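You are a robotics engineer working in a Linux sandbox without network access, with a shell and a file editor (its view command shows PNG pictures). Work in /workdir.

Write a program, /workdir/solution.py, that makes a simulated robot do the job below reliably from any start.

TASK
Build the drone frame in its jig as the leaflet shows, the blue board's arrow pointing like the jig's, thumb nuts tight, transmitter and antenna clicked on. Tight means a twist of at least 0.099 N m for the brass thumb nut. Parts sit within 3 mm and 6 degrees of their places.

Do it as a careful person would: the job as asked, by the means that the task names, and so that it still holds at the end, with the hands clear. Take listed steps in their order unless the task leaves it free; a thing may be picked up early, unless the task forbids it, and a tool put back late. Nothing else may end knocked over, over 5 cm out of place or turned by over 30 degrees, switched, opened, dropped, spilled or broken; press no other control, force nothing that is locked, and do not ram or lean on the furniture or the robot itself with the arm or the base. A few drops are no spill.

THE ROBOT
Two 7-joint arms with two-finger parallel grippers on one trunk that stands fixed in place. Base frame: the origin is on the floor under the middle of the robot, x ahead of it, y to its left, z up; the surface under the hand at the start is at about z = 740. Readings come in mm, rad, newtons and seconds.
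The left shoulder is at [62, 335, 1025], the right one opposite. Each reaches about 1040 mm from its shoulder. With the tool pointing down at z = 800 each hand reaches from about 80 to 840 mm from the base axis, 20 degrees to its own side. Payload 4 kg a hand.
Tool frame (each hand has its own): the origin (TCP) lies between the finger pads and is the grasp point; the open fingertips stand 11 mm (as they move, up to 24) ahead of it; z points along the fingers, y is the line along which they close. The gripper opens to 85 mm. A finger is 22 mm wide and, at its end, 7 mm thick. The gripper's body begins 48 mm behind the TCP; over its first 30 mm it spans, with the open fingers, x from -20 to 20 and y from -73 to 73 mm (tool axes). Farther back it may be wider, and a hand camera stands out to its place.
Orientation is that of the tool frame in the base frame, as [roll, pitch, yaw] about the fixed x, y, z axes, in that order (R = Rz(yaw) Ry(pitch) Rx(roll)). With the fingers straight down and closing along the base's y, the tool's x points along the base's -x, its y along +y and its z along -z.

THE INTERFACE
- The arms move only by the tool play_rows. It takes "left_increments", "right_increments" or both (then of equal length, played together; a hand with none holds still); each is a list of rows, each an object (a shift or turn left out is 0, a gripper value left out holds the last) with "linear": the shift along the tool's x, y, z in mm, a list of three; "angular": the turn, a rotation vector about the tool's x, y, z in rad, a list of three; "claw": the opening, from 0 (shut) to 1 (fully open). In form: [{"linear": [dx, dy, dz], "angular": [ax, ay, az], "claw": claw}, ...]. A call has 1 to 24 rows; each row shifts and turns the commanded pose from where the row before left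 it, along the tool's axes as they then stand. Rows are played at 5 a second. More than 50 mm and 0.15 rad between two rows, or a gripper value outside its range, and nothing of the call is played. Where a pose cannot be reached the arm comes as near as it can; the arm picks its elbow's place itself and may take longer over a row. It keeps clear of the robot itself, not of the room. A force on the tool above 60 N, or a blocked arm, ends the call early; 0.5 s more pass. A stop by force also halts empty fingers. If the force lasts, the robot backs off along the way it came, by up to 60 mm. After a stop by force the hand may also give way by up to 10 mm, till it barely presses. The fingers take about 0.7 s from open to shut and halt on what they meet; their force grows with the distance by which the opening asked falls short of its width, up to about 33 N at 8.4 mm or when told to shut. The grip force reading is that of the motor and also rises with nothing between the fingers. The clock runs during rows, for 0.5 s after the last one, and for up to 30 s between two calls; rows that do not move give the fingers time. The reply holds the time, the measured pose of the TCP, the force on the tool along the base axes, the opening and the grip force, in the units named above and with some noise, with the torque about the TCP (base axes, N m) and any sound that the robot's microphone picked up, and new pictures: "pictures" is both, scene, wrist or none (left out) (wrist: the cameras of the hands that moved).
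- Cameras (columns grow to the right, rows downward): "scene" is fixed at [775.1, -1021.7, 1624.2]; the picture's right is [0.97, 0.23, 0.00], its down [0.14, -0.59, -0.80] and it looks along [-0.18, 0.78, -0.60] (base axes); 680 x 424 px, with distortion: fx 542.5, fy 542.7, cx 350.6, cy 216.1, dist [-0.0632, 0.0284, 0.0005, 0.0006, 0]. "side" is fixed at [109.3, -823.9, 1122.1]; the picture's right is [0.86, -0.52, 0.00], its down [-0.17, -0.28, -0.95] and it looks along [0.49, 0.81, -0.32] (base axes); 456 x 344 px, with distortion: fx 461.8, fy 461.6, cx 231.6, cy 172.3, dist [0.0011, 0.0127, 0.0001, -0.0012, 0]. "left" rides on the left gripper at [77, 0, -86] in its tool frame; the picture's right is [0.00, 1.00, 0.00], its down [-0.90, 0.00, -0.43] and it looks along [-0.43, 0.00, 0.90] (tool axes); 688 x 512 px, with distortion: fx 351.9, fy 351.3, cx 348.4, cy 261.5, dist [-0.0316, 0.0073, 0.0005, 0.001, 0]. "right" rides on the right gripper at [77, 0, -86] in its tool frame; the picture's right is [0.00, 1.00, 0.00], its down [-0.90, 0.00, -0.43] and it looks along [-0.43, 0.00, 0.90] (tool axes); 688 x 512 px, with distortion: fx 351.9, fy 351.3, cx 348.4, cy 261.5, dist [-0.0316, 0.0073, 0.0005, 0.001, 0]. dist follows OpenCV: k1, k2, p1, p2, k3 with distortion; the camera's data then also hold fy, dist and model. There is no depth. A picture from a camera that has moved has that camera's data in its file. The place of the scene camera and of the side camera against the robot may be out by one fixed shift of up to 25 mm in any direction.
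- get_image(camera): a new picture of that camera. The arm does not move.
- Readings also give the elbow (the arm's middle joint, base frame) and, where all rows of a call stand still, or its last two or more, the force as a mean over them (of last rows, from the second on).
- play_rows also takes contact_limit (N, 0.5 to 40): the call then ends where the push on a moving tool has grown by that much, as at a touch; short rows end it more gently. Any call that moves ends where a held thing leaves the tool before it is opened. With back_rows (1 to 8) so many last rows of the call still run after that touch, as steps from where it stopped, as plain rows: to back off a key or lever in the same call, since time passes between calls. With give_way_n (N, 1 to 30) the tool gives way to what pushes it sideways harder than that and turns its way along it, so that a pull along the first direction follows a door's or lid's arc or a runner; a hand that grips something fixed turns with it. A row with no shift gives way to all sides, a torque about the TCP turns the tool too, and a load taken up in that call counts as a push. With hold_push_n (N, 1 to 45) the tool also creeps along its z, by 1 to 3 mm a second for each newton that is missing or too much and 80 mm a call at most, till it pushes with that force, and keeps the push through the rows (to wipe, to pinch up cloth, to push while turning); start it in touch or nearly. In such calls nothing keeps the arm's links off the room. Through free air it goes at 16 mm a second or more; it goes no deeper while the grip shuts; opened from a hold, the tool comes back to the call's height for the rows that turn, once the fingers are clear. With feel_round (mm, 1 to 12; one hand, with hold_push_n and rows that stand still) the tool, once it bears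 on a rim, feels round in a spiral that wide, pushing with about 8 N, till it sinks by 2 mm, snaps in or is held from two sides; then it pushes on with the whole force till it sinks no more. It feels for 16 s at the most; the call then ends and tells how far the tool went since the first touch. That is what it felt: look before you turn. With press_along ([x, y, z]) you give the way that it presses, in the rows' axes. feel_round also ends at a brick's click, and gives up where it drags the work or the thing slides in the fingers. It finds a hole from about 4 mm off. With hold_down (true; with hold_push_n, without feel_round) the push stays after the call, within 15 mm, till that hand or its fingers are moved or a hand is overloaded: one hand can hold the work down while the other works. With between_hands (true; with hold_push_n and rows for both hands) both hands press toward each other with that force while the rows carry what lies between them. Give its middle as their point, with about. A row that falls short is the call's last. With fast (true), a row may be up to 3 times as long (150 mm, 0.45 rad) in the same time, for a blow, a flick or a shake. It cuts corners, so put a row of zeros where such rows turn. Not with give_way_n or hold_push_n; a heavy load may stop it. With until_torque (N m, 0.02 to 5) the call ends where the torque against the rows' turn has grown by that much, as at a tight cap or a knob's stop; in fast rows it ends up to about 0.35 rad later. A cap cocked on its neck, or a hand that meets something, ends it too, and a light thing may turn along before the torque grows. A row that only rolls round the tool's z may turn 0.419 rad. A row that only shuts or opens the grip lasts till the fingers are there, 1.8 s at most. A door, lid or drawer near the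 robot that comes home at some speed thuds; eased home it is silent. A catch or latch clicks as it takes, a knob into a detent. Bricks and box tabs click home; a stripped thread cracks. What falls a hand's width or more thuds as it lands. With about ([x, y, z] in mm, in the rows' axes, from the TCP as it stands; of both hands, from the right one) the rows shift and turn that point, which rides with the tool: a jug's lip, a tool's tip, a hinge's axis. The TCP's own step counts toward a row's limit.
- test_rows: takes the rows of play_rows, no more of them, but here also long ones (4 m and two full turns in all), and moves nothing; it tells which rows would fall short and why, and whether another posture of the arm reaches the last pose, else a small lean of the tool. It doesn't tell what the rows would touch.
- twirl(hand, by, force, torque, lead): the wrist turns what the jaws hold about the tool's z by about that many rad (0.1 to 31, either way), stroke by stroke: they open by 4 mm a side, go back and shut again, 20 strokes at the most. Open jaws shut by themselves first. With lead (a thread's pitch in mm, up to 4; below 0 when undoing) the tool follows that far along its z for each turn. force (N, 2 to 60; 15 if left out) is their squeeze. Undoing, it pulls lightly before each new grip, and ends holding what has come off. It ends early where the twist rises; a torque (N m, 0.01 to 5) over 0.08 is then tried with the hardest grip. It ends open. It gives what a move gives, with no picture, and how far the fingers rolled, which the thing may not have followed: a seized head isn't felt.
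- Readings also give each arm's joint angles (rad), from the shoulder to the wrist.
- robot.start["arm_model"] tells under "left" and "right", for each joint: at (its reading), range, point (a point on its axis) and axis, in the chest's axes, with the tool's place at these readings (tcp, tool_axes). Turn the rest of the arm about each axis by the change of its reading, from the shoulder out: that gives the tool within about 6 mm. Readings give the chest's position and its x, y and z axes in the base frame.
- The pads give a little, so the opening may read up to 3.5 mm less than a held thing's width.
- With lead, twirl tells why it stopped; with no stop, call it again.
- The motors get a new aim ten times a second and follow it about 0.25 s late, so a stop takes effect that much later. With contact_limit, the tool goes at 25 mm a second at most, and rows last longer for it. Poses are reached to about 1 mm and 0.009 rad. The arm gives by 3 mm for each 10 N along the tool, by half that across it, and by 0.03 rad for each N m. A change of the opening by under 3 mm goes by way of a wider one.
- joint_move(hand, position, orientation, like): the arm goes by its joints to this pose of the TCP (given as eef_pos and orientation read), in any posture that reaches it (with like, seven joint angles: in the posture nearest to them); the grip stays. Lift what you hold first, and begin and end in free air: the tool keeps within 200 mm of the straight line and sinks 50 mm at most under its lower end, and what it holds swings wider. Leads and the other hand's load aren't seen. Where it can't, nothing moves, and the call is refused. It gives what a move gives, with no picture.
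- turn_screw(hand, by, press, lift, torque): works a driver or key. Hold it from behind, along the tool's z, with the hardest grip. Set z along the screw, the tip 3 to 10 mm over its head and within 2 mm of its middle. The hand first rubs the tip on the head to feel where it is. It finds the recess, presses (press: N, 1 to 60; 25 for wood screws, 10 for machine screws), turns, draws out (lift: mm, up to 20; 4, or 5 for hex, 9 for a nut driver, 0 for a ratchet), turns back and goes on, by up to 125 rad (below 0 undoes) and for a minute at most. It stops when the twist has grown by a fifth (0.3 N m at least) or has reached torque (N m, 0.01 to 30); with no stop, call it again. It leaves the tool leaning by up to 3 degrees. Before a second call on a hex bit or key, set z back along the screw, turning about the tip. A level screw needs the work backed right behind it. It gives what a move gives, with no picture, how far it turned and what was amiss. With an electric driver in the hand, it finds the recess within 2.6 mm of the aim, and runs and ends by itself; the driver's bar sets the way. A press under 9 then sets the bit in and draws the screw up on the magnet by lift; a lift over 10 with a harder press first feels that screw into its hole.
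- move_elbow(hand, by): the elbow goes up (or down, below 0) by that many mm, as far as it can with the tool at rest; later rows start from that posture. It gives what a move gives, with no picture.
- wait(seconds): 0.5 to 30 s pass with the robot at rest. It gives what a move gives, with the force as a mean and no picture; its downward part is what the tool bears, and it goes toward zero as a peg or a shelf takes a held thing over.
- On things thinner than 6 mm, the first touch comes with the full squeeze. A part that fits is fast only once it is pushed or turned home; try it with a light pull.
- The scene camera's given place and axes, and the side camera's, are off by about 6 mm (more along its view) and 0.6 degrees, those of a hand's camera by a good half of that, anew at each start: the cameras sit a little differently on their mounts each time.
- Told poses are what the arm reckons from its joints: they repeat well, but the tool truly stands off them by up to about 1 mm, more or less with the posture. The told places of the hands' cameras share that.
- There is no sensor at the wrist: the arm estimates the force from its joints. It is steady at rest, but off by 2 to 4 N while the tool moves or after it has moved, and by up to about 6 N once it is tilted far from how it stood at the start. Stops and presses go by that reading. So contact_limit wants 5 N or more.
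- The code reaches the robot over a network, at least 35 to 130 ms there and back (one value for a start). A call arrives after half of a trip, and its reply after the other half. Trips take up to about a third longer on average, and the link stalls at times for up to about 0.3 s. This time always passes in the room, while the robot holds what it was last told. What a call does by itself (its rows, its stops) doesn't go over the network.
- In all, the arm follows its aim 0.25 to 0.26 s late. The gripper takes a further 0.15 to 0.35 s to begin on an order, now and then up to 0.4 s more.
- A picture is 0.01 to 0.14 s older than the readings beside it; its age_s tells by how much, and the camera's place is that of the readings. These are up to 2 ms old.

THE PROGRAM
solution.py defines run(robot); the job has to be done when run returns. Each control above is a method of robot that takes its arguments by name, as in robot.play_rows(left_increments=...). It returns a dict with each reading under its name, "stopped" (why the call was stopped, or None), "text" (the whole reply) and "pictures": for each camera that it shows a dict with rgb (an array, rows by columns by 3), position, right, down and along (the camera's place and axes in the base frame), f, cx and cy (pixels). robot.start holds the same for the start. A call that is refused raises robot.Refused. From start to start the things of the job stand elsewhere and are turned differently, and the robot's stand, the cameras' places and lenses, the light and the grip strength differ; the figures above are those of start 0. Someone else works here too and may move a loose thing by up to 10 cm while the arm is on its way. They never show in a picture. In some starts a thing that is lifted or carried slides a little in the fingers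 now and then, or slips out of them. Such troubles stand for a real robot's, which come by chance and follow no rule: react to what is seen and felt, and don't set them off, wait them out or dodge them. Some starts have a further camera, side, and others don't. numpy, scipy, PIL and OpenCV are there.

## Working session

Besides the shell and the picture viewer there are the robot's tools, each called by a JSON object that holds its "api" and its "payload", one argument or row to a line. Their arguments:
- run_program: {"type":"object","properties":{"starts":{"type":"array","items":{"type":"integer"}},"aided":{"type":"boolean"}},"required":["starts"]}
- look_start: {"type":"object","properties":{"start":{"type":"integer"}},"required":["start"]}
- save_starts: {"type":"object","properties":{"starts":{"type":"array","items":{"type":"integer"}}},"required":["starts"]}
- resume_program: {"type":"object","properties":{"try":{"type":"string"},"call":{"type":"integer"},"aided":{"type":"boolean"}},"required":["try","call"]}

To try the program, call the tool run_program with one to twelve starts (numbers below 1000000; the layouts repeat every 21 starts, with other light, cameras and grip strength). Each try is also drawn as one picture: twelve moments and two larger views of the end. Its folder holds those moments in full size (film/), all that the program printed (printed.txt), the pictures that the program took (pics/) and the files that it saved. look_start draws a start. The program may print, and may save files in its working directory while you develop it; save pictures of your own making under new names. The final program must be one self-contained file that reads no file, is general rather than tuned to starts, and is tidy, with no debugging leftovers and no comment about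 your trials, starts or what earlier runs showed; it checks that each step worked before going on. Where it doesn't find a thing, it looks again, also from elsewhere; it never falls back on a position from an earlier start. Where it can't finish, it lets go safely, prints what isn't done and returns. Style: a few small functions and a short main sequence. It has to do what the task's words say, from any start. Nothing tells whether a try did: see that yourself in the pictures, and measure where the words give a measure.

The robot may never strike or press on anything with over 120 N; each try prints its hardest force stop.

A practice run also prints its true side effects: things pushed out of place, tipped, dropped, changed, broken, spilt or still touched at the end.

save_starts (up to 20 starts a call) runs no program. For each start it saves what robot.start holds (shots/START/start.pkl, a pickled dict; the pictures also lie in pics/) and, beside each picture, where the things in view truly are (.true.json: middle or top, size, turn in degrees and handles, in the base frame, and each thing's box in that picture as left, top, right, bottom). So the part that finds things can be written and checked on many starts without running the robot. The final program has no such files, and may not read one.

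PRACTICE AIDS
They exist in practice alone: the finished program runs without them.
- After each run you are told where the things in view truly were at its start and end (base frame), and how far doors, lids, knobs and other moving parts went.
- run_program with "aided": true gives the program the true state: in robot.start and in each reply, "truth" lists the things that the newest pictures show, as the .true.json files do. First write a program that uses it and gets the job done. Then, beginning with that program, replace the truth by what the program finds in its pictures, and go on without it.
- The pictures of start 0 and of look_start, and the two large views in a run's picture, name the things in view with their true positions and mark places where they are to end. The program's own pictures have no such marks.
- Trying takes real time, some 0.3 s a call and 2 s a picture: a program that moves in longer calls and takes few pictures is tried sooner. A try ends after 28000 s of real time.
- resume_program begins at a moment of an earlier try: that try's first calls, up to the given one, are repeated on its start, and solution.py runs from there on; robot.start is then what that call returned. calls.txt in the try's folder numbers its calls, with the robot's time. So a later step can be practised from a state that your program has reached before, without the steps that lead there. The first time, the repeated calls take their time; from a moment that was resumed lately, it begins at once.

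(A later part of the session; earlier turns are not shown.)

```bash
cd /workdir && cat src/f_bench.py src/g_planning.py
```

```text
# ---------------------------------------------------------------- the bench

def seat_at(x, y, z, yaw=0.0):
    return pose((x, y, BED + z), Z * yaw)


def arm_seat(corner):
    return seat_at(*corner * STUD, 3, np.arctan2(*(corner * (np.cos(0.8727), np.sin(0.8727)))[::-1]))


# The leaflet's steps: each part and its seat in the jig, whose arrow is its x axis.
STEPS = [("bottom plate", seat_at(0, 0, 0)),
         *(("orange arm", arm_seat(corner)) for corner in CORNERS if corner[0] > 0),
         *(("silver arm", arm_seat(corner)) for corner in CORNERS if corner[0] < 0),
         ("middle plate", seat_at(0, 0, 8)), ("transmitter", seat_at(-66, 0, 10)),
         ("red board", seat_at(0, 0, 11)), ("blue board", seat_at(0, 0, 17.2)),
         *(("spacer", seat_at(*corner * STUD, 10)) for corner in CORNERS),
         ("camera", seat_at(STUD[0], 0, 10)), ("top plate", seat_at(0, 0, 40)),
         *(("nut", seat_at(*corner * STUD, 42)) for corner in CORNERS), ("antenna", seat_at(-71, 0, 20))]

SURVEY = [(420, 470), (640, 470), (870, 470), (870, 280), (640, 280), (870, 95), (640, 95), (400, 95), (420, 280)]


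class Bench:
    """The two hands, and where everything is. A part is built in, loose, or astray: to be looked for."""

    def __init__(self, robot):
        self.hands = [Hand(robot, side) for side in ("left", "right")]
        self.fixed, self.built, self.loose, self.astray = [], [], [], []
        self.jig, self.views, self.tried = None, [], []

    @property
    def things(self):
        return self.fixed + self.built + self.loose

    @property
    def frame(self):
        """The pose that the seats go by: the jig's, give or take the bottom plate's play in it."""
        return self.built[0].pose @ inverse(self.built[0].seat) if self.built else self.jig.pose

    @property
    def todo(self):
        return [(kind, seat) for kind, seat in STEPS
                if not any(part.kind == kind and np.allclose(part.seat[:, 3], seat[:, 3]) for part in self.built)]

    def file(self, part, group, seat=None):
        for parts in (self.built, self.loose, self.astray):
            parts[:] = [other for other in parts if other is not part] + [part] * (parts is group)
        part.seat = seat

    def seat_of(self, part, above=2.2, awry=0.065):
        """The open seat in which the part sits, at most that far above it and that much awry, if there is one."""
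        ways = [way for kind, seat in self.todo if kind == part.kind for way in ways_round(kind, seat)]
        for way, off in sorted(((way, difference(part.pose, self.frame @ way)) for way in ways), key=lambda pair: abs(pair[1][5])):
            if norm(off[:2]) < 2.3 and -3 < off[2] < above and norm(off[3:] * (1, 1, WAYS.get(part.kind) != 16)) < awry:
                return way
        return None

    def missing(self, kind):
        return sum(step == kind for step, _ in STEPS) - sum(thing.kind == kind for thing in self.things)

    def use(self, hand):
        for other in self.hands:
            if other is not hand:
                other.park()
        return hand

    def survey(self, hand):
        self.use(hand).open(85, wait=False)
        views = [hand.look_at(np.array([x, y * np.sign(hand.shoulder[1]), TABLE]) + RANDOM.uniform(-15, 15, 3), 335)
                 for x, y in SURVEY]
        for view in views:
            view.error.expect(0.5, 0.0015)
        self.views = [view for view in self.views if view.hand is not hand] + views
        return views

    def get_ready(self):
        """Finds the jig, calibrates each hand's camera on it, and finds the leaflet and the parts."""
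        for hand in self.hands:
            views = self.survey(hand)
            hand.grey = table_colour(views)
            hand.edge = table_edge(views, np.sign(hand.shoulder[1]))
            self.jig = self.jig or next(iter(detect("jig", 1, views, []) or detect("jig", 1, self.survey(hand), [])), None)
            if not self.jig:
                raise Failed("the jig is not found")
            self.calibrate(hand, views)
        self.home, self.fixed = self.jig.pose, [self.jig, find_leaflet(self.jig, self.views)]
        for hand in self.hands:
            hand.fence = self.fixed[1].pose[0, 3] - 45
        for kind in list(MARKS)[1:]:
            self.take_stock(kind, self.views)
        trace("found", self.things)

    def calibrate(self, hand, views):
        """The jig, seen from all round, tells how the camera is turned on its mount; the finger pads tell where it sits."""
        point = self.jig.middle + 50 * unit((hand.shoulder - self.jig.middle) * (1, 1, 0))
        views = [view for view in views if view.sees(self.jig.middle[None])[0]]
        for yaw, away in ((-2, 250), (0, 230), (2, 250)):
            views.append(hand.look_at(point, away, hand.azimuth(point) + yaw))
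            views[-1].error.expect(0.7, 0.001)
        level = pose((*self.jig.pose[:2, 3], TABLE), Z * np.arctan2(*self.jig.pose[1::-1, 0]))
        self.jig.expect((10, 10, 0.5), (0.002, 0.002, 0.1), level)
        hand.mounting.expect((3, 3, 6), 0.006)
        fit([self.jig], views, (), (20, 20, 14, 14, 10, 8, 5, 3, 2, 2))
        trace("calibrated", self.jig, difference(hand.mounting.pose, pose()), agreement(self.jig, views))
        view, pads = views[-1], Thing("finger pads", views[-1].tool, 1e-4, 1e-6)
        view.fingers, view.error = pads.shape, Guess(pose(), 1e-4, 1e-6)
        hand.mounting.expect(2, 1e-6)
        fit([pads], [view], (), (8, 6, 4, 3, 2, 2))
        trace("pads", difference(hand.mounting.pose, hand.mounting.expected))
        hand.mounting.expect(1e-4, 1e-6)

    def take_stock(self, kind, views, hints=()):
        """Adds those missing parts of this kind that the pictures show."""
        found = detect(kind, self.missing(kind), views, self.things, hints)
        for part in found:
            seat = None if kind in FASTENED else self.seat_of(part)
            self.file(part, self.loose if seat is None else self.built, seat)
        return found

    def find(self, kind, hints=()):
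        """Looks over the whole table for a part of this kind."""
        for hand in sorted(self.hands, key=lambda hand: sum(norm(hand.shoulder - hint[:3, 3]) for hint in hints)) * 2:
            if self.take_stock(kind, self.survey(hand), hints):
                return
        raise Lost(f"a {kind} is not to be found")

    def find_again(self, part):
        """Looks round the spot where a part last was, and then everywhere."""
        spot = np.r_[part.middle[:2], TABLE]
        hand = self.use(min(self.hands, key=lambda hand: norm(hand.shoulder - spot)))
        hand.open(85, wait=False)
        views = [hand.look_at(spot + (100, 0, 0) + (*corner * (45, 60), 0), 280) for corner in CORNERS]
        for view in views:
            view.error.expect(0.2, 0.0007)
        hints = [part.pose] + [self.frame @ seat for kind, seat in self.todo if kind == part.kind == self.todo[0][0]]
        if not self.take_stock(part.kind, views, hints) and self.missing(part.kind):
            self.find(part.kind, hints)
        trace("again", [thing for thing in self.built[-1:] + self.loose[-1:] if thing.kind == part.kind][::-1])
        self.astray.remove(part)

    def measure(self, view):
        """Locates the jig and what is built in it, as this picture has them."""
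        self.jig.expect((3, 3, 1), (0.004, 0.004, 0.01), self.home)
        for body, reaches in (([self.jig], (14, 9, 5, 3, 2)), ([p for p in self.built if "arm" not in p.kind], (5, 3, 2, 2))):
            for part in self.built:
                part.expect((0.7, 0.7, 0.1), (0.001, 0.001, 0.01), self.jig.pose @ part.seat)
            if body:
                fit(body, [view], self.things, reaches)
        trace("measured", self.jig, difference(self.frame, self.jig.pose))
        for part in self.built[1:]:
            if part.kind not in FASTENED and absent(part, view, self.things):
                self.file(part, self.astray)
                raise Failed(f"a {part.kind} has left its seat")

    def clutter(self, points):
        """How many of the lower points no picture shows with bare table, or flat wood, behind them."""
        views = sorted(self.views, key=lambda view: norm(view.camera[:3, 3] - points[0]))[:6]
        points = points[points[:, 2] < TABLE + 95]
        flat = [view.paint_at(points, "grey") + view.paint_at(points, "wood") * (points[:, 2] > TABLE + 12) for view in views]
        return (np.max(flat, 0) < 0.55).sum()


# ---------------------------------------------------------------- choosing grips

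LENGTHWISE, CROSSWISE, ANY_WAY = (0, np.pi), (np.pi / 2, -np.pi / 2), tuple(np.arange(16) * np.pi / 8)
ARM_HOLDS = [(12, 0, LENGTHWISE, 12.6, 0.8, 5, 0), (43, 0, LENGTHWISE, 12.6, 0.8, 5, 1), (88.1, 0, ANY_WAY, 29.8, 1.5, 20, 2),
             (88.1, 0, CROSSWISE, 27.7, 9, 28, 2.5)]

# Where a part can be held: x, y, the hand's yaws, width, height of the fingertips and of the part there, drawback.
HOLDS = {"bottom plate": [(x, 0, [yaw], 46, 14, 49, 0.5 + x * np.cos(yaw) / 84) for x in (-42, 42) for yaw in LENGTHWISE],
         "middle plate": [*((x, 0, LENGTHWISE, 34.4, 6, 21, 0) for x in (-PIN, PIN)),
                          *((0, y, CROSSWISE, 34.4, 6, 21, 0) for y in (-PIN, PIN)), (0, 0, ANY_WAY[2::4], 47, 7, 21, 0.5)],
         "top plate": [(x, 0, LENGTHWISE, 56.2, -4, 2, abs(x) / 30) for x in range(-42, 43, 7)],
         "orange arm": ARM_HOLDS, "silver arm": ARM_HOLDS,
         "transmitter": [(0, 0, LENGTHWISE, 28.2, 2, 10, 0), (0, 0, CROSSWISE, 26.2, 2, 10, 0.5)],
         "red board": [(0, 0, LENGTHWISE + CROSSWISE, 41.2, 0.8, 6.5, 0)],
         "blue board": [(0, 0, LENGTHWISE, 39, 0.8, 7.7, 0), (0, 0, CROSSWISE, 39, 0.8, 6, 1)],
         "spacer": [(0, 0, ANY_WAY, 10.9, 15, 30, 0)], "nut": [(0, 0, ANY_WAY, 16, 3, 10.5, 0)],
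         "camera": [(0, 0, LENGTHWISE, 58.8, 5, 18, 0), (21.5, 0, LENGTHWISE, 32.8, 5, 18, 1),
                    *((0, y, CROSSWISE, 16.8, 3, 18, 2) for y in (-28.5, 28.5))],
         "antenna": [(0, 0, ANY_WAY, 16, 41, 56, 0)]}
PITCHES = (0, 0.2, -0.2, 0.4, -0.4, 0.6, -0.6, 0.8, -0.8, 1.0, -1.0)
DETOUR = 3.0

Grip = namedtuple("Grip", "number pose width low drawback")
Plan = namedtuple("Plan", "cost hand grip seat")


@cache
def pad_pose(width, height, pitch):
    """The pitched tool pose that has the pads' lowest corner at z = 0 and, up to that height, their middle at x = 0."""
    pitched = turn(Y * pitch) @ DOWN
    pad = apply(pitched, [(a, 0, fingertip(width) - b) for a in range(-11, 12) for b in range(30)])
    bottom = pad[:, 2].min()
    return pose((-pad[pad[:, 2] < bottom + height, 0].mean(), 0, -bottom)) @ pitched


def grips(part):
    """Tool poses in the part's frame. A toppled part is taken at the same spots, from the side that now is up."""
    found, toppled, floor = [], tilt(part.pose) > 0.6, part.skin[:, 2].min()
    for x, y, yaws, width, low, high, drawback in HOLDS[part.kind]:
        for yaw in np.add(yaws, np.arctan2(*part.pose[2, 1::-1]) * (toppled and yaws is ANY_WAY)):
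            spot, height, over = pose((x, y, low), Z * yaw), high - low, low
            if toppled:
                spot = spot @ pose(Z * height / 2, Y * np.arctan2(*(part.pose @ spot)[2, ::2]))
                level = (part.pose @ spot)[2, 3] - floor
                depth = np.clip(level - 0.8, 2, 7)
                spot, height, over = spot @ pose(-Z * depth), round(1.5 * depth), level - depth
            for pitch in PITCHES:
                found.append(Grip(len(found), spot @ pad_pose(width, height, pitch), width, over, drawback + abs(pitch)))
    return found


def upset(kind, grip):
    """How far from upright a part that is held so is laid down: not at all, so little that it rights itself, or on its side."""
    lean, most = np.pi - tilt(grip), 1.08 if grip[2, 0] > 0 else 0.86
    least = max(lean - most, 0) + 0.03 * (lean > most)
    return least if least < (0.1 if kind in ("spacer", "antenna") else 0.4) else np.clip(1.3, least, lean)


def crowding(tool, gap, things):
    """How far the hand cuts into the room it should keep; it keeps the more, the farther from its fingertips."""
    hand, tip = gripper(round(gap)), fingertip(gap)
    things = [thing for thing in things if norm(thing.middle - tool[:3, 3]) < thing.shape.radius + 130]
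    skin = np.r_[hand.skin[::7], hand.skin[hand.skin[:, 2] > tip - 8]]
    own = apply(tool, skin)
    others = apply(inverse(tool), np.vstack([thing.skin[::2] for thing in things if thing.shape.radius < 100] + [Z]))
    room = np.r_[np.minimum(clearance(own, things), own[:, 2] - TABLE), distance(hand.solids, others)]
    return max(np.max(np.clip((tip - np.r_[skin[:, 2], others[:, 2]] - 12) / 12, 0, 10) - room), 0)


def hindrance(bench, tool, grip, views):
    """The cost of what the hand would meet there: known things, other things, and wood right under the fingertips."""
    cut = crowding(tool, grip.width + 11, bench.things)
    clutter = bench.clutter(apply(tool, gripper(round(grip.width + 11)).skin[::3]))
    soles = apply(tool, [(x, side * (grip.width / 2 + y), fingertip(grip.width) - 3)
                         for x, y, side in product(range(-13, 14, 2), (5, 11), (-1, 1))])
    wood = np.mean([view.paint_at(soles, "wood") > 0.5 for view in views]) if len(views) and grip.low < 0 else 0
    return cut * (cut + 1) + np.sqrt(clutter) / 5 + 12 * wood


def best_plan(bench, part, seats, last=None, views=()):
    """The handiest way to take a part: straight to one of the seats, or else to lay it down somewhere."""
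    choices = grips(part)
    numbers, poses, _, _, drawbacks = map(np.array, zip(*choices))
    leans, tools = np.pi - tilt(poses), part.pose @ poses
    awry = 5 * leans + 99 * (leans > (0.01 if part.kind in FASTENED else 0.41))
    detour = DETOUR + np.minimum(leans, 1) ** 2 + 4 * np.array([upset(part.kind, grip) for grip in poses])
    for tool in bench.tried:
        drawbacks += 1.5 * (norm(tools[:, :3, 3] - tool[:3, 3]) < 20) * (tools[:, :3, 1] @ tool[:3, 1]) ** 6
    plans = []
    for hand in bench.hands:
        taking = drawbacks + hand.strain(tools) + 0.3 * (norm(difference(hand.rest, hand.tool)) < 30)
        taking -= 0.8 * (numbers == last.grip.number) + 0.4 if last and hand is last.hand else 0
        for goal in [*seats, None]:
            costs = taking + (detour if goal is None else awry + hand.strain(bench.frame @ goal @ poses))
            plans += [Plan(cost, hand, grip, goal) for cost, grip in zip(costs, choices) if cost < 90]
    best, at_pick = Plan(90, None, None, None), {}
    for plan in sorted(plans, key=lambda plan: plan.cost):
        grip = plan.grip
        if plan.cost >= best.cost:
            break
        if grip.number not in at_pick:
            at_pick[grip.number] = hindrance(bench, part.pose @ grip.pose, grip, views)
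        cost = plan.cost + at_pick[grip.number]
        if cost < best.cost and plan.seat is not None:
            cost += 2 * crowding(bench.frame @ plan.seat @ grip.pose, grip.width + 8, bench.things) ** 2
        best = min(best, plan._replace(cost=cost - 0.1), key=lambda plan: plan.cost)
    trace("plan", part, best.cost, best.hand and best.hand.side, best.grip and best.grip.pose, best.seat is not None, len(at_pick))
    if not best.hand:
        raise Failed(f"the {part.kind} cannot be gripped")
    return best


def vantage(hand, part, near):
    """A high tool pose that shows the part from as different a side as can be from the pose near it."""
    def merit(tool):
        camera = tool @ hand.mount
        local = apply(inverse(camera), part.skin)
        behind = hidden(gripper(85, False).solids, apply(inverse(tool), part.skin), (hand.mount @ hand.mounting.pose)[:3, 3])
        seen = ((np.abs(local[:, :2]) < local[:, 2:] * (0.85, 0.6)).all(1) & ~behind).mean()
        parallax = norm(unit(camera[:3, 3] - part.middle) - unit((near @ hand.mount)[:3, 3] - part.middle))
        return 2 * seen + parallax - 9 * (norm(hand.wrist(tool)) > REACH or tool[0, 3] > max(hand.fence, near[0, 3]))

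    sideways = (-70, -35, 0, 35, 70) if near[0, 3] < hand.fence else (0,)
    return max((pose((x, y, CRUISE - near[2, 3])) @ near for x, y in product(range(-105, 71, 35), sideways)), key=merit)


def free_place(bench, hand):
    """A pose for the held part on bare table, in easy reach of both hands: upright, or else with its top toward them."""
    part, grip, fingers = hand.held, inverse(hand.hold), gripper(round(hand.gap + 9)).skin
    others = [thing for thing in bench.things if thing is not part]
    stance = turn(unit(swing(grip[:3, 2], -Z)) * upset(part.kind, grip)) @ pose(-part.shape.middle)
    height = TABLE - apply(stance, np.vstack([part.shape.skin, apply(grip, fingers)]))[:, 2].min()
    places = np.array([pose((x, y, height), Z * yaw) @ stance
                       for x, y, yaw in product(range(320, 720, 25), range(-350, 351, 25), ANY_WAY)])
    costs = norm(places[:, :2, 3] - (450, 0)) / 150 + hand.strain(places @ grip) + 1.5 * places[:, 0, 2]
    for room, place in product((30, 14), places[np.argsort(costs)][:(costs < 90).sum()]):
        ground = apply(place, part.shape.skin[::3]) * (1, 1, 0) + Z * (TABLE + 1)
        if clearance(ground, others).min() > room and crowding(place @ grip, hand.gap + 12, others) < 4 \
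                and not bench.clutter(np.vstack([ground + (*corner * room / 2, 0) for corner in CORNERS] + [ground])) \
                and bench.clutter(apply(place @ grip, fingers[::3])) < 40 - room:
            return place
    return hand.source


def lying_on(bench, part):
    """A loose part that clearly lies on this one, if there is one."""
    base = part.shape.solids[:1]
    for other in part.near(bench.loose, 0):
        underside = apply(inverse(part.pose), other.skin[other.shape.skin[:, 2] == 0])
        over = plan_distance(base, *underside.T[:2]) < 0
        if over.mean() > 0.03 and underside[over, 2].mean() > base[0, 6] - 0.5 and tilt(part.pose) < 0.6:
            return other
    return None


def in_the_way(bench):
    """A loose part that stands where the frame is to be built, if there is one."""
    frame = [Thing(kind, bench.jig.pose @ seat) for kind, seat in bench.todo if kind in ("bottom plate", *ARMS)]
    return next((part for part in bench.loose if part.shape.radius < 40 and clearance(part.skin, frame).min() < 25), None)
```

```bash
cd /workdir && cat src/h_handling.py dev.py build.py
```

```text
# ---------------------------------------------------------------- handling

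# How far above its seat a part first meets what guides it.
ENTRY = {"bottom plate": 6.5, "orange arm": 46.6, "silver arm": 46.6, "middle plate": 41.6, "transmitter": 6.1,
         "red board": 19.2, "blue board": 12.7, "spacer": 39.6, "camera": 30, "top plate": 9.6, "nut": 7.6, "antenna": 5.5}
THREAD, LEAD, TIGHT = 3.8, 0.7, 0.099
ATTEMPTS = 26


def at_rest(bench, part):
    """The part's pose if it stands level, or lies flat on the table or the jig's base."""
    centre, lean = pose(part.shape.middle), np.round(tilt(part.pose) / np.pi * 2) * np.pi / 2
    spin = unit(np.cross(Z, part.pose[:3, 2])) * (lean - tilt(part.pose))
    place = nudged(part.pose @ centre, np.r_[0, 0, 0, spin]) @ inverse(centre)
    floor = TABLE + 9 * (clearance(np.array([(*part.middle[:2], TABLE + 4)]), [bench.jig])[0] < 0)
    return raised(place, floor - lowest(part.shape, place)) if lean else place


def locate(bench, part, views):
    """Refines a loose part's pose in close pictures, trusting the last one most; in doubt, it rests level."""
    for view in views[:-1]:
        view.error.expect(0.05 + 0.4 * min(norm(difference(view.tool, views[-1].tool)[3:]), 1), 0.0003, pose())
    height, toppled, results = 1.5 * len(views), tilt(part.pose) > np.pi / 4, []
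    guesses = [(part.pose, height, 2 / part.shape.radius, 0), (at_rest(bench, part), *((0.5, 0.02) if toppled else (height, 1e-3)), 0.03)]
    if part.kind == "nut":
        guesses += [(place @ part.shape.flip, height, lean, bonus - 0.02) for place, height, lean, bonus in guesses]
    for place, height, lean, bonus in guesses:
        part.expect((3, 3, height), (lean, lean, 0.08), place)
        results.append((refit(part, views, bench.things) + bonus, part.pose))
    part.pose = max(results, key=lambda result: result[0])[1]
    if part.kind != "spacer":
        part.pose = oriented(part, views, part.near(bench.things)).pose
    score = likeness(part, views[-1:], bench.things)
    trace("located", part, score, [result[0] for result in results])
    if score < 0.25:
        raise Failed(f"the {part.kind} is not where it was")


def pick(bench, part, seats):
    """Looks at the part from above and from close by, and takes it. Tells the plan that it went by."""
    plan, views = best_plan(bench, part, seats), []
    for _ in range(6):
        hand, near = bench.use(plan.hand), part.pose @ plan.grip.pose @ pose(-35 * Z)
        views = [view for view in views if view.hand is hand]
        hand.open(plan.grip.width + 11 if views else 85, wait=False)
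        hand.travel(near if views else vantage(hand, part, near))
        if len(views) > 1 and norm(difference(near, views[-1].tool) * (1, 1, 1, 30, 30, 30)) < 25:
            bench.tried.append(part.pose @ plan.grip.pose)
            grasp(hand, part, plan.grip)
            return plan
        views.append(hand.look())
        locate(bench, part, views)
        plan = best_plan(bench, part, seats, plan, views)
    raise Failed(f"no grip on the {part.kind} is found")


def grasp(hand, part, grip):
    """Thin parts are taken as deep as what they lie on allows; a mere edge is pinched gently, as it would spring out."""
    hand.move(raised(part.pose @ grip.pose, 7), within=0.6)
    advance = fingertip(grip.width) - fingertip(hand.gap)
    deeper = 2.0 * (grip.low < 1)
    short = hand.lower(7 + deeper) - deeper
    if short > 2.5 - min(grip.low, 0):
        raise Failed(f"the fingers do not get round the {part.kind}")
    touched = hand.reply["stopped"]
    if touched:
        hand.move(raised(hand.aim, advance))
    hand.open(grip.width - 3 if touched and grip.low < 0 else 0)
    if abs(hand.gap - grip.width + 1) > 3:
        raise Failed(f"the fingers missed the {part.kind}")
    slip = (inverse(part.pose @ grip.pose) @ hand.tool)[:3, 3] * (1, 0, 1)
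    hand.held, hand.hold, hand.source = part, inverse(grip.pose @ pose(slip)), part.pose
    trace("grasped", slip)


def measure_held(hand, view):
    """Refines where the part sits in the fingers; if that is far from where it was, it has slid."""
    part, results = hand.held, []
    for shift, pitch, bonus in (((0.5, 0.3, 0.6), 0.005, 0.04), ((2, 0.3, 4), 0.1, 0)):
        part.expect(shift, (0.01, pitch, 0.015), view.tool @ hand.hold, view.tool[:3, :3])
        results.append((refit(part, [view]) + bonus, part.pose))
    score, part.pose = max(results, key=lambda result: result[0])
    trace("held", difference(inverse(view.tool) @ part.pose, hand.hold), [result[0] for result in results])
    hand.hold = inverse(view.tool) @ part.pose
    return score


def lay_down(bench, hand):
    part, place = hand.held, free_place(bench, hand)
    hand.travel(raised(place, 18) @ inverse(hand.hold))
    measure_held(hand, hand.look())
    hand.move(raised(place, 8) @ inverse(hand.hold))
    hand.lower(12)
    let_go(hand)
    part.pose, bench.tried = place, []


def let_go(hand):
    hand.open(hand.gap + 9)
    hand.move(raised(hand.aim, 45))


def line_up(bench, hand, seat):
    """Brings the held part just over its guides, going by pictures that show both."""
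    part = hand.held
    hand.travel(raised(bench.frame @ seat, ENTRY[part.kind] + 10) @ inverse(hand.hold))
    for count in range(4):
        view = hand.look()
        bench.measure(view)
        if measure_held(hand, view) < 0.2:
            raise Failed(f"the {part.kind} sits awry in the fingers")
        goal = raised(bench.frame @ seat, ENTRY[part.kind] + 2.5)
        off = norm(difference(goal, part.pose)[:3])
        trace("off", difference(goal, part.pose))
        hand.move(goal @ inverse(hand.hold), within=0.25 if count else None)
        if count and off < 2.5:
            return


def guides_of(bench, part):
    """The seat on whose guides the part already is, if any."""
    return bench.seat_of(part, ENTRY[part.kind] - 2, 0.3)


def true_up(bench, hand, seat):
    """Sets the held part straight over its seat, at about the height it has."""
    goal = bench.frame @ seat
    hand.move(raised(goal, hand.held.pose[2, 3] - goal[2, 3] + 0.5) @ inverse(hand.hold))


def push_home(bench, hand, seat):
    """Lowers the held part along its guides, and rubs it round where it sticks. A nut goes down to its thread."""
    part, goal = hand.held, raised(bench.frame @ seat, THREAD * (hand.held.kind == "nut"))
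    hand.heard = ""
    for push in (9, 14, 20, None):
        hand.lower(max(part.pose[2, 3] - goal[2, 3], 0) + 2, 8)
        trace("short", part.kind, part.pose[2, 3] - goal[2, 3], difference(goal, part.pose))
        if "snap" in hand.heard if part.kind in CLICKING else part.pose[2, 3] - goal[2, 3] < 1.2:
            return True
        if push:
            hand.feel_in(push, 3)
            true_up(bench, hand, seat)
    return False


def tighten(hand, seat):
    """Starts the held nut, and runs it down its thread until the twist is well over what counts as tight."""
    hand.held = None
    hand.call("twirl", by=2, lead=LEAD)
    hand.move(upright(apply(seat, Z * (THREAD + 3 + fingertip(16))), attitude(hand.aim)[3]), within=0.4)
    for _ in range(6):
        hand.call("twirl", by=31, lead=LEAD, torque=1.5 * TIGHT)
        why = hand.reply["text"].partition("stopped:")[2]
        trace("twirled", why)
        if hand.gap < 18:
            break
        if "rose to the torque" in why or any(float(twist) > 1.1 * TIGHT for twist in re.findall(r"about (\S+) N m", why)):
            return
    raise Failed("a nut does not get tight")


def seated(bench, hand, part, seat):
    """Tells whether a new picture shows the part in its seat, and the right way round."""
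    view = hand.look()
    bench.measure(view)
    part.expect((0.7, 0.7, 1), 0.015, bench.frame @ seat)
    score = refit(part, [view], bench.things)
    part.pose = oriented(part, [view], part.near(bench.things)).pose
    trace("seated", part.kind, difference(part.pose, bench.frame @ seat), score)
    return score > 0.35 and bench.seat_of(part) is not None


def insert(bench, hand, seat):
    part = hand.held
    for again in (False, True):
        if again or guides_of(bench, part) is None:
            line_up(bench, hand, seat)
        else:
            true_up(bench, hand, seat)
        if push_home(bench, hand, seat):
            break
    else:
        raise Failed(f"the {part.kind} does not go on")
    if part.kind == "nut":
        tighten(hand, bench.frame @ seat)
    let_go(hand)
    if not (part.kind in FASTENED or seated(bench, hand, part, seat)):
        raise Failed(f"the {part.kind} does not sit right")
    trace("fastened", part.kind in FASTENED and seated(bench, hand, part, seat))
    bench.file(part, bench.built, seat)


def free_hands(bench):
    """Gets the hands empty and clear."""
    for hand in bench.hands:
        if hand.held:
            hand.lower(min(hand.held.skin[:, 2].min() - TABLE - 90, 0), 15)
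            lay_down(bench, hand)
        hand.retreat()


def advance(bench):
    """Builds in the leaflet's next part, or does what must come first: moves a part away, or sets one upright or nearer."""
    kind, seat = bench.todo[0]
    trace("step", bench, kind)
    if all(part.kind != kind for part in bench.loose):
        return bench.find(kind, [bench.frame @ seat])
    wanted = min((part for part in bench.loose if part.kind == kind), key=lambda part: norm(part.middle - bench.jig.middle))
    part = in_the_way(bench) or lying_on(bench, wanted) or wanted
    guided = guides_of(bench, part)
    try:
        plan = pick(bench, part, [] if part is not wanted else ways_round(kind, seat) if guided is None else [guided])
        return lay_down(bench, plan.hand) if plan.seat is None else insert(bench, plan.hand, plan.seat)
    except Failed:
        bench.file(part, bench.astray)
        raise


def build(bench):
    """Works through the leaflet. After a trouble it frees the hands, finds the part again and goes on."""
    attempts, last = Counter(), "it makes no headway"
    while bench.todo:
        attempts[len(bench.todo)] += 1
        if attempts[len(bench.todo)] > ATTEMPTS:
            raise Lost(last)
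        try:
            if not bench.fixed:
                bench.get_ready()
            elif bench.astray:
                free_hands(bench)
                bench.find_again(bench.astray[0])
            else:
                advance(bench)
        except Failed as trouble:
            trace("TROUBLE", trouble)
            last = trouble


def run(robot):
    bench = Bench(robot)
    try:
        build(bench)
        print("The frame is built.")
    except Lost as trouble:
        print(f"Not finished: {trouble}. Still to fit:", ", ".join(kind for kind, _ in bench.todo))
    for _ in range(3):
        with suppress(Failed):
            free_hands(bench)
            bench.use(None)
            break


import pickle as _pk, time as _time, sys as _sys
_LOG = []
_N = [0, 0.0]
def _fmt(a):
    if isinstance(a, Thing):
        return f"<{a.kind} {_fmt(a.pose)}>"
    if isinstance(a, np.ndarray) and a.shape == (4, 4):
        if a[2, 2] < -0.2:
            t = attitude(a); return f"[{t[0]:.2f} {t[1]:.2f} {t[2]:.2f} y{np.degrees(t[3]):.1f} l{np.degrees(t[4]):.1f},{np.degrees(t[5]):.1f}]"
        l = swing(Z, a[:3, 2]); b = turn(-l) @ a
        return f"[{a[0,3]:.2f} {a[1,3]:.2f} {a[2,3]:.2f} y{np.degrees(np.arctan2(b[1,0],b[0,0])):.1f} t{np.degrees(l[0]):.1f},{np.degrees(l[1]):.1f}]"
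    if isinstance(a, np.ndarray) and a.shape == (6,):
        return "(" + " ".join(f"{v:.2f}" for v in np.r_[a[:3], np.degrees(a[3:])]) + ")"
    if isinstance(a, np.ndarray):
        return str(np.round(a, 2).tolist())
    if isinstance(a, (float, np.floating)):
        return f"{a:.2f}"
    if isinstance(a, (list, tuple)):
        return "[" + ", ".join(_fmt(v) for v in a) + "]"
    return str(a)
def trace(what, *args):
    if what == "play":
        h, n, o = args; r = h.reply; _N[1] = r["time"]
        extra = {k: v for k, v in r.items() if not k.startswith(("left_", "right_", "chest", "left joints allow", "right joints allow")) and k not in ("text", "time", "pictures", "truth", "stopped")}
        o = {k: v for k, v in o.items() if k != "press_along"}
        line = f"   . {h.side[0]} {n} {o or ''} {_fmt(h.tool)} e{_fmt(difference(h.tool, h.aim))} g{h.gap} F{h.force.tolist()} q{np.round(h.joints,1).tolist()} {r['stopped'] or ''} {extra or ''}"
    elif what == "picture":
        h, p = args; _N[0] += 1
        with open(f"v{_N[0]:03d}.pkl", "wb") as f:
            q = dict(p); q["rgb"] = cv2.imencode(".png", p["rgb"])[1]
            _pk.dump(dict(picture=q, side=h.side, gap=h.gap, tool=h.tool, mount=h.mount, mounting=h.mounting.pose, grey=getattr(h, 'grey', None)), f)
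        line = f"   # picture {_N[0]}"
    elif what == "step":
        b, kind = args; n = len(b.built)
        pack = lambda ts: [(t.kind, t.pose, t.seat) for t in ts]
        _pk.dump(dict(time=_N[1], pic=_N[0], home=b.home, **dict(zip(['origin'], _N[2:])), fixed=pack(b.fixed), built=pack(b.built), loose=pack(b.loose),
                      hands=[{k: getattr(h, k) for k in ("aim", "claw", "fence", "edge", "mount", "grey", "shoulder", "sense", "rest")} | dict(mounting=h.mounting.pose) for h in b.hands]), open(f"s{_N[1]:06.1f}.pkl", "wb"))
        import os, shutil
        if not os.path.exists(f"state{n:02d}.pkl"):
            shutil.copy(f"s{_N[1]:06.1f}.pkl", f"state{n:02d}.pkl")
        line = f"STEP {n} {kind} cpu {_time.process_time():.0f}"
    else:
        line = what + " " + " ".join(_fmt(a) for a in args)
    with open("log.txt", "a") as f:
        f.write(f"{_N[1]:7.1f} {line}\n")


def resume_bench(robot, run, n):
    import glob
    d = _pk.load(open(f"/workdir/runs/{run}/state{n:02d}.pkl" if isinstance(n, int) else [f for f in sorted(glob.glob(f"/workdir/runs/{run}/s[0-9]*.pkl")) if float(f[-10:-4]) <= n][-1], "rb")); b = Bench.__new__(Bench); b.hands = []
    for side, s in zip(("left", "right"), d["hands"]):
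        h = Hand.__new__(Hand); h.edge = 690 if side == "left" else 440; h.__dict__.update(s); h.robot, h.side, h.held, h.hold, h.heard, h.stuck, h.posture = robot, side, None, None, "", False, np.array([0, .4, 0, 1.4, 0, 1.4, 0])
        h.mounting = Guess(s["mounting"], 1e-4, 1e-6); b.hands.append(h)
        if robot:
            h.note(robot.start if "left_eef_pos" in robot.start else robot.wait(seconds=0.5)); h.aim = h.tool
    def thing(k, p, seat):
        t = Thing(k, p); t.seat = seat; return t
    b.fixed, b.built, b.loose = ([thing(*a) for a in d[k]] for k in ("fixed", "built", "loose"))
    b.jig, b.home, b.views, b.astray, b.tried = b.fixed[0], d["home"], [], [], []
    _N[2:] = [d.get("origin", run)]
    for i in [*range(1, 10), *range(13, 22)]:
        v = _pk.load(open(f"/workdir/runs/{_N[2]}/v{i:03d}.pkl", "rb")); p = v["picture"]; p["rgb"] = cv2.imdecode(p["rgb"], 1)
        h = b.hands[v["side"] == "right"]; g = getattr(h, "gap", 85), getattr(h, "tool", h.aim); h.gap, h.tool = v["gap"], v.get("tool", camera_pose(p) @ inverse(h.mount)); b.views.append(View(h, p)); h.gap, h.tool = g
    return b
import sys,glob,re
# build.py [final] [extra files...]
args=sys.argv[1:]; final='final' in args
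text=''.join(open(f).read() for f in sorted(glob.glob('/workdir/src/*.py')))
if final:
    text=''.join(l for l in text.splitlines(True) if not l.strip().startswith('trace('))
else:
    text+=open('/workdir/dev.py').read()
    open('/workdir/sol.py','w').write(text)
    text+=''.join(open(f).read() for f in args)
open('/workdir/solution.py','w').write(text)
compile(text,'solution.py','exec'); print(len(text.splitlines()),'lines')
```

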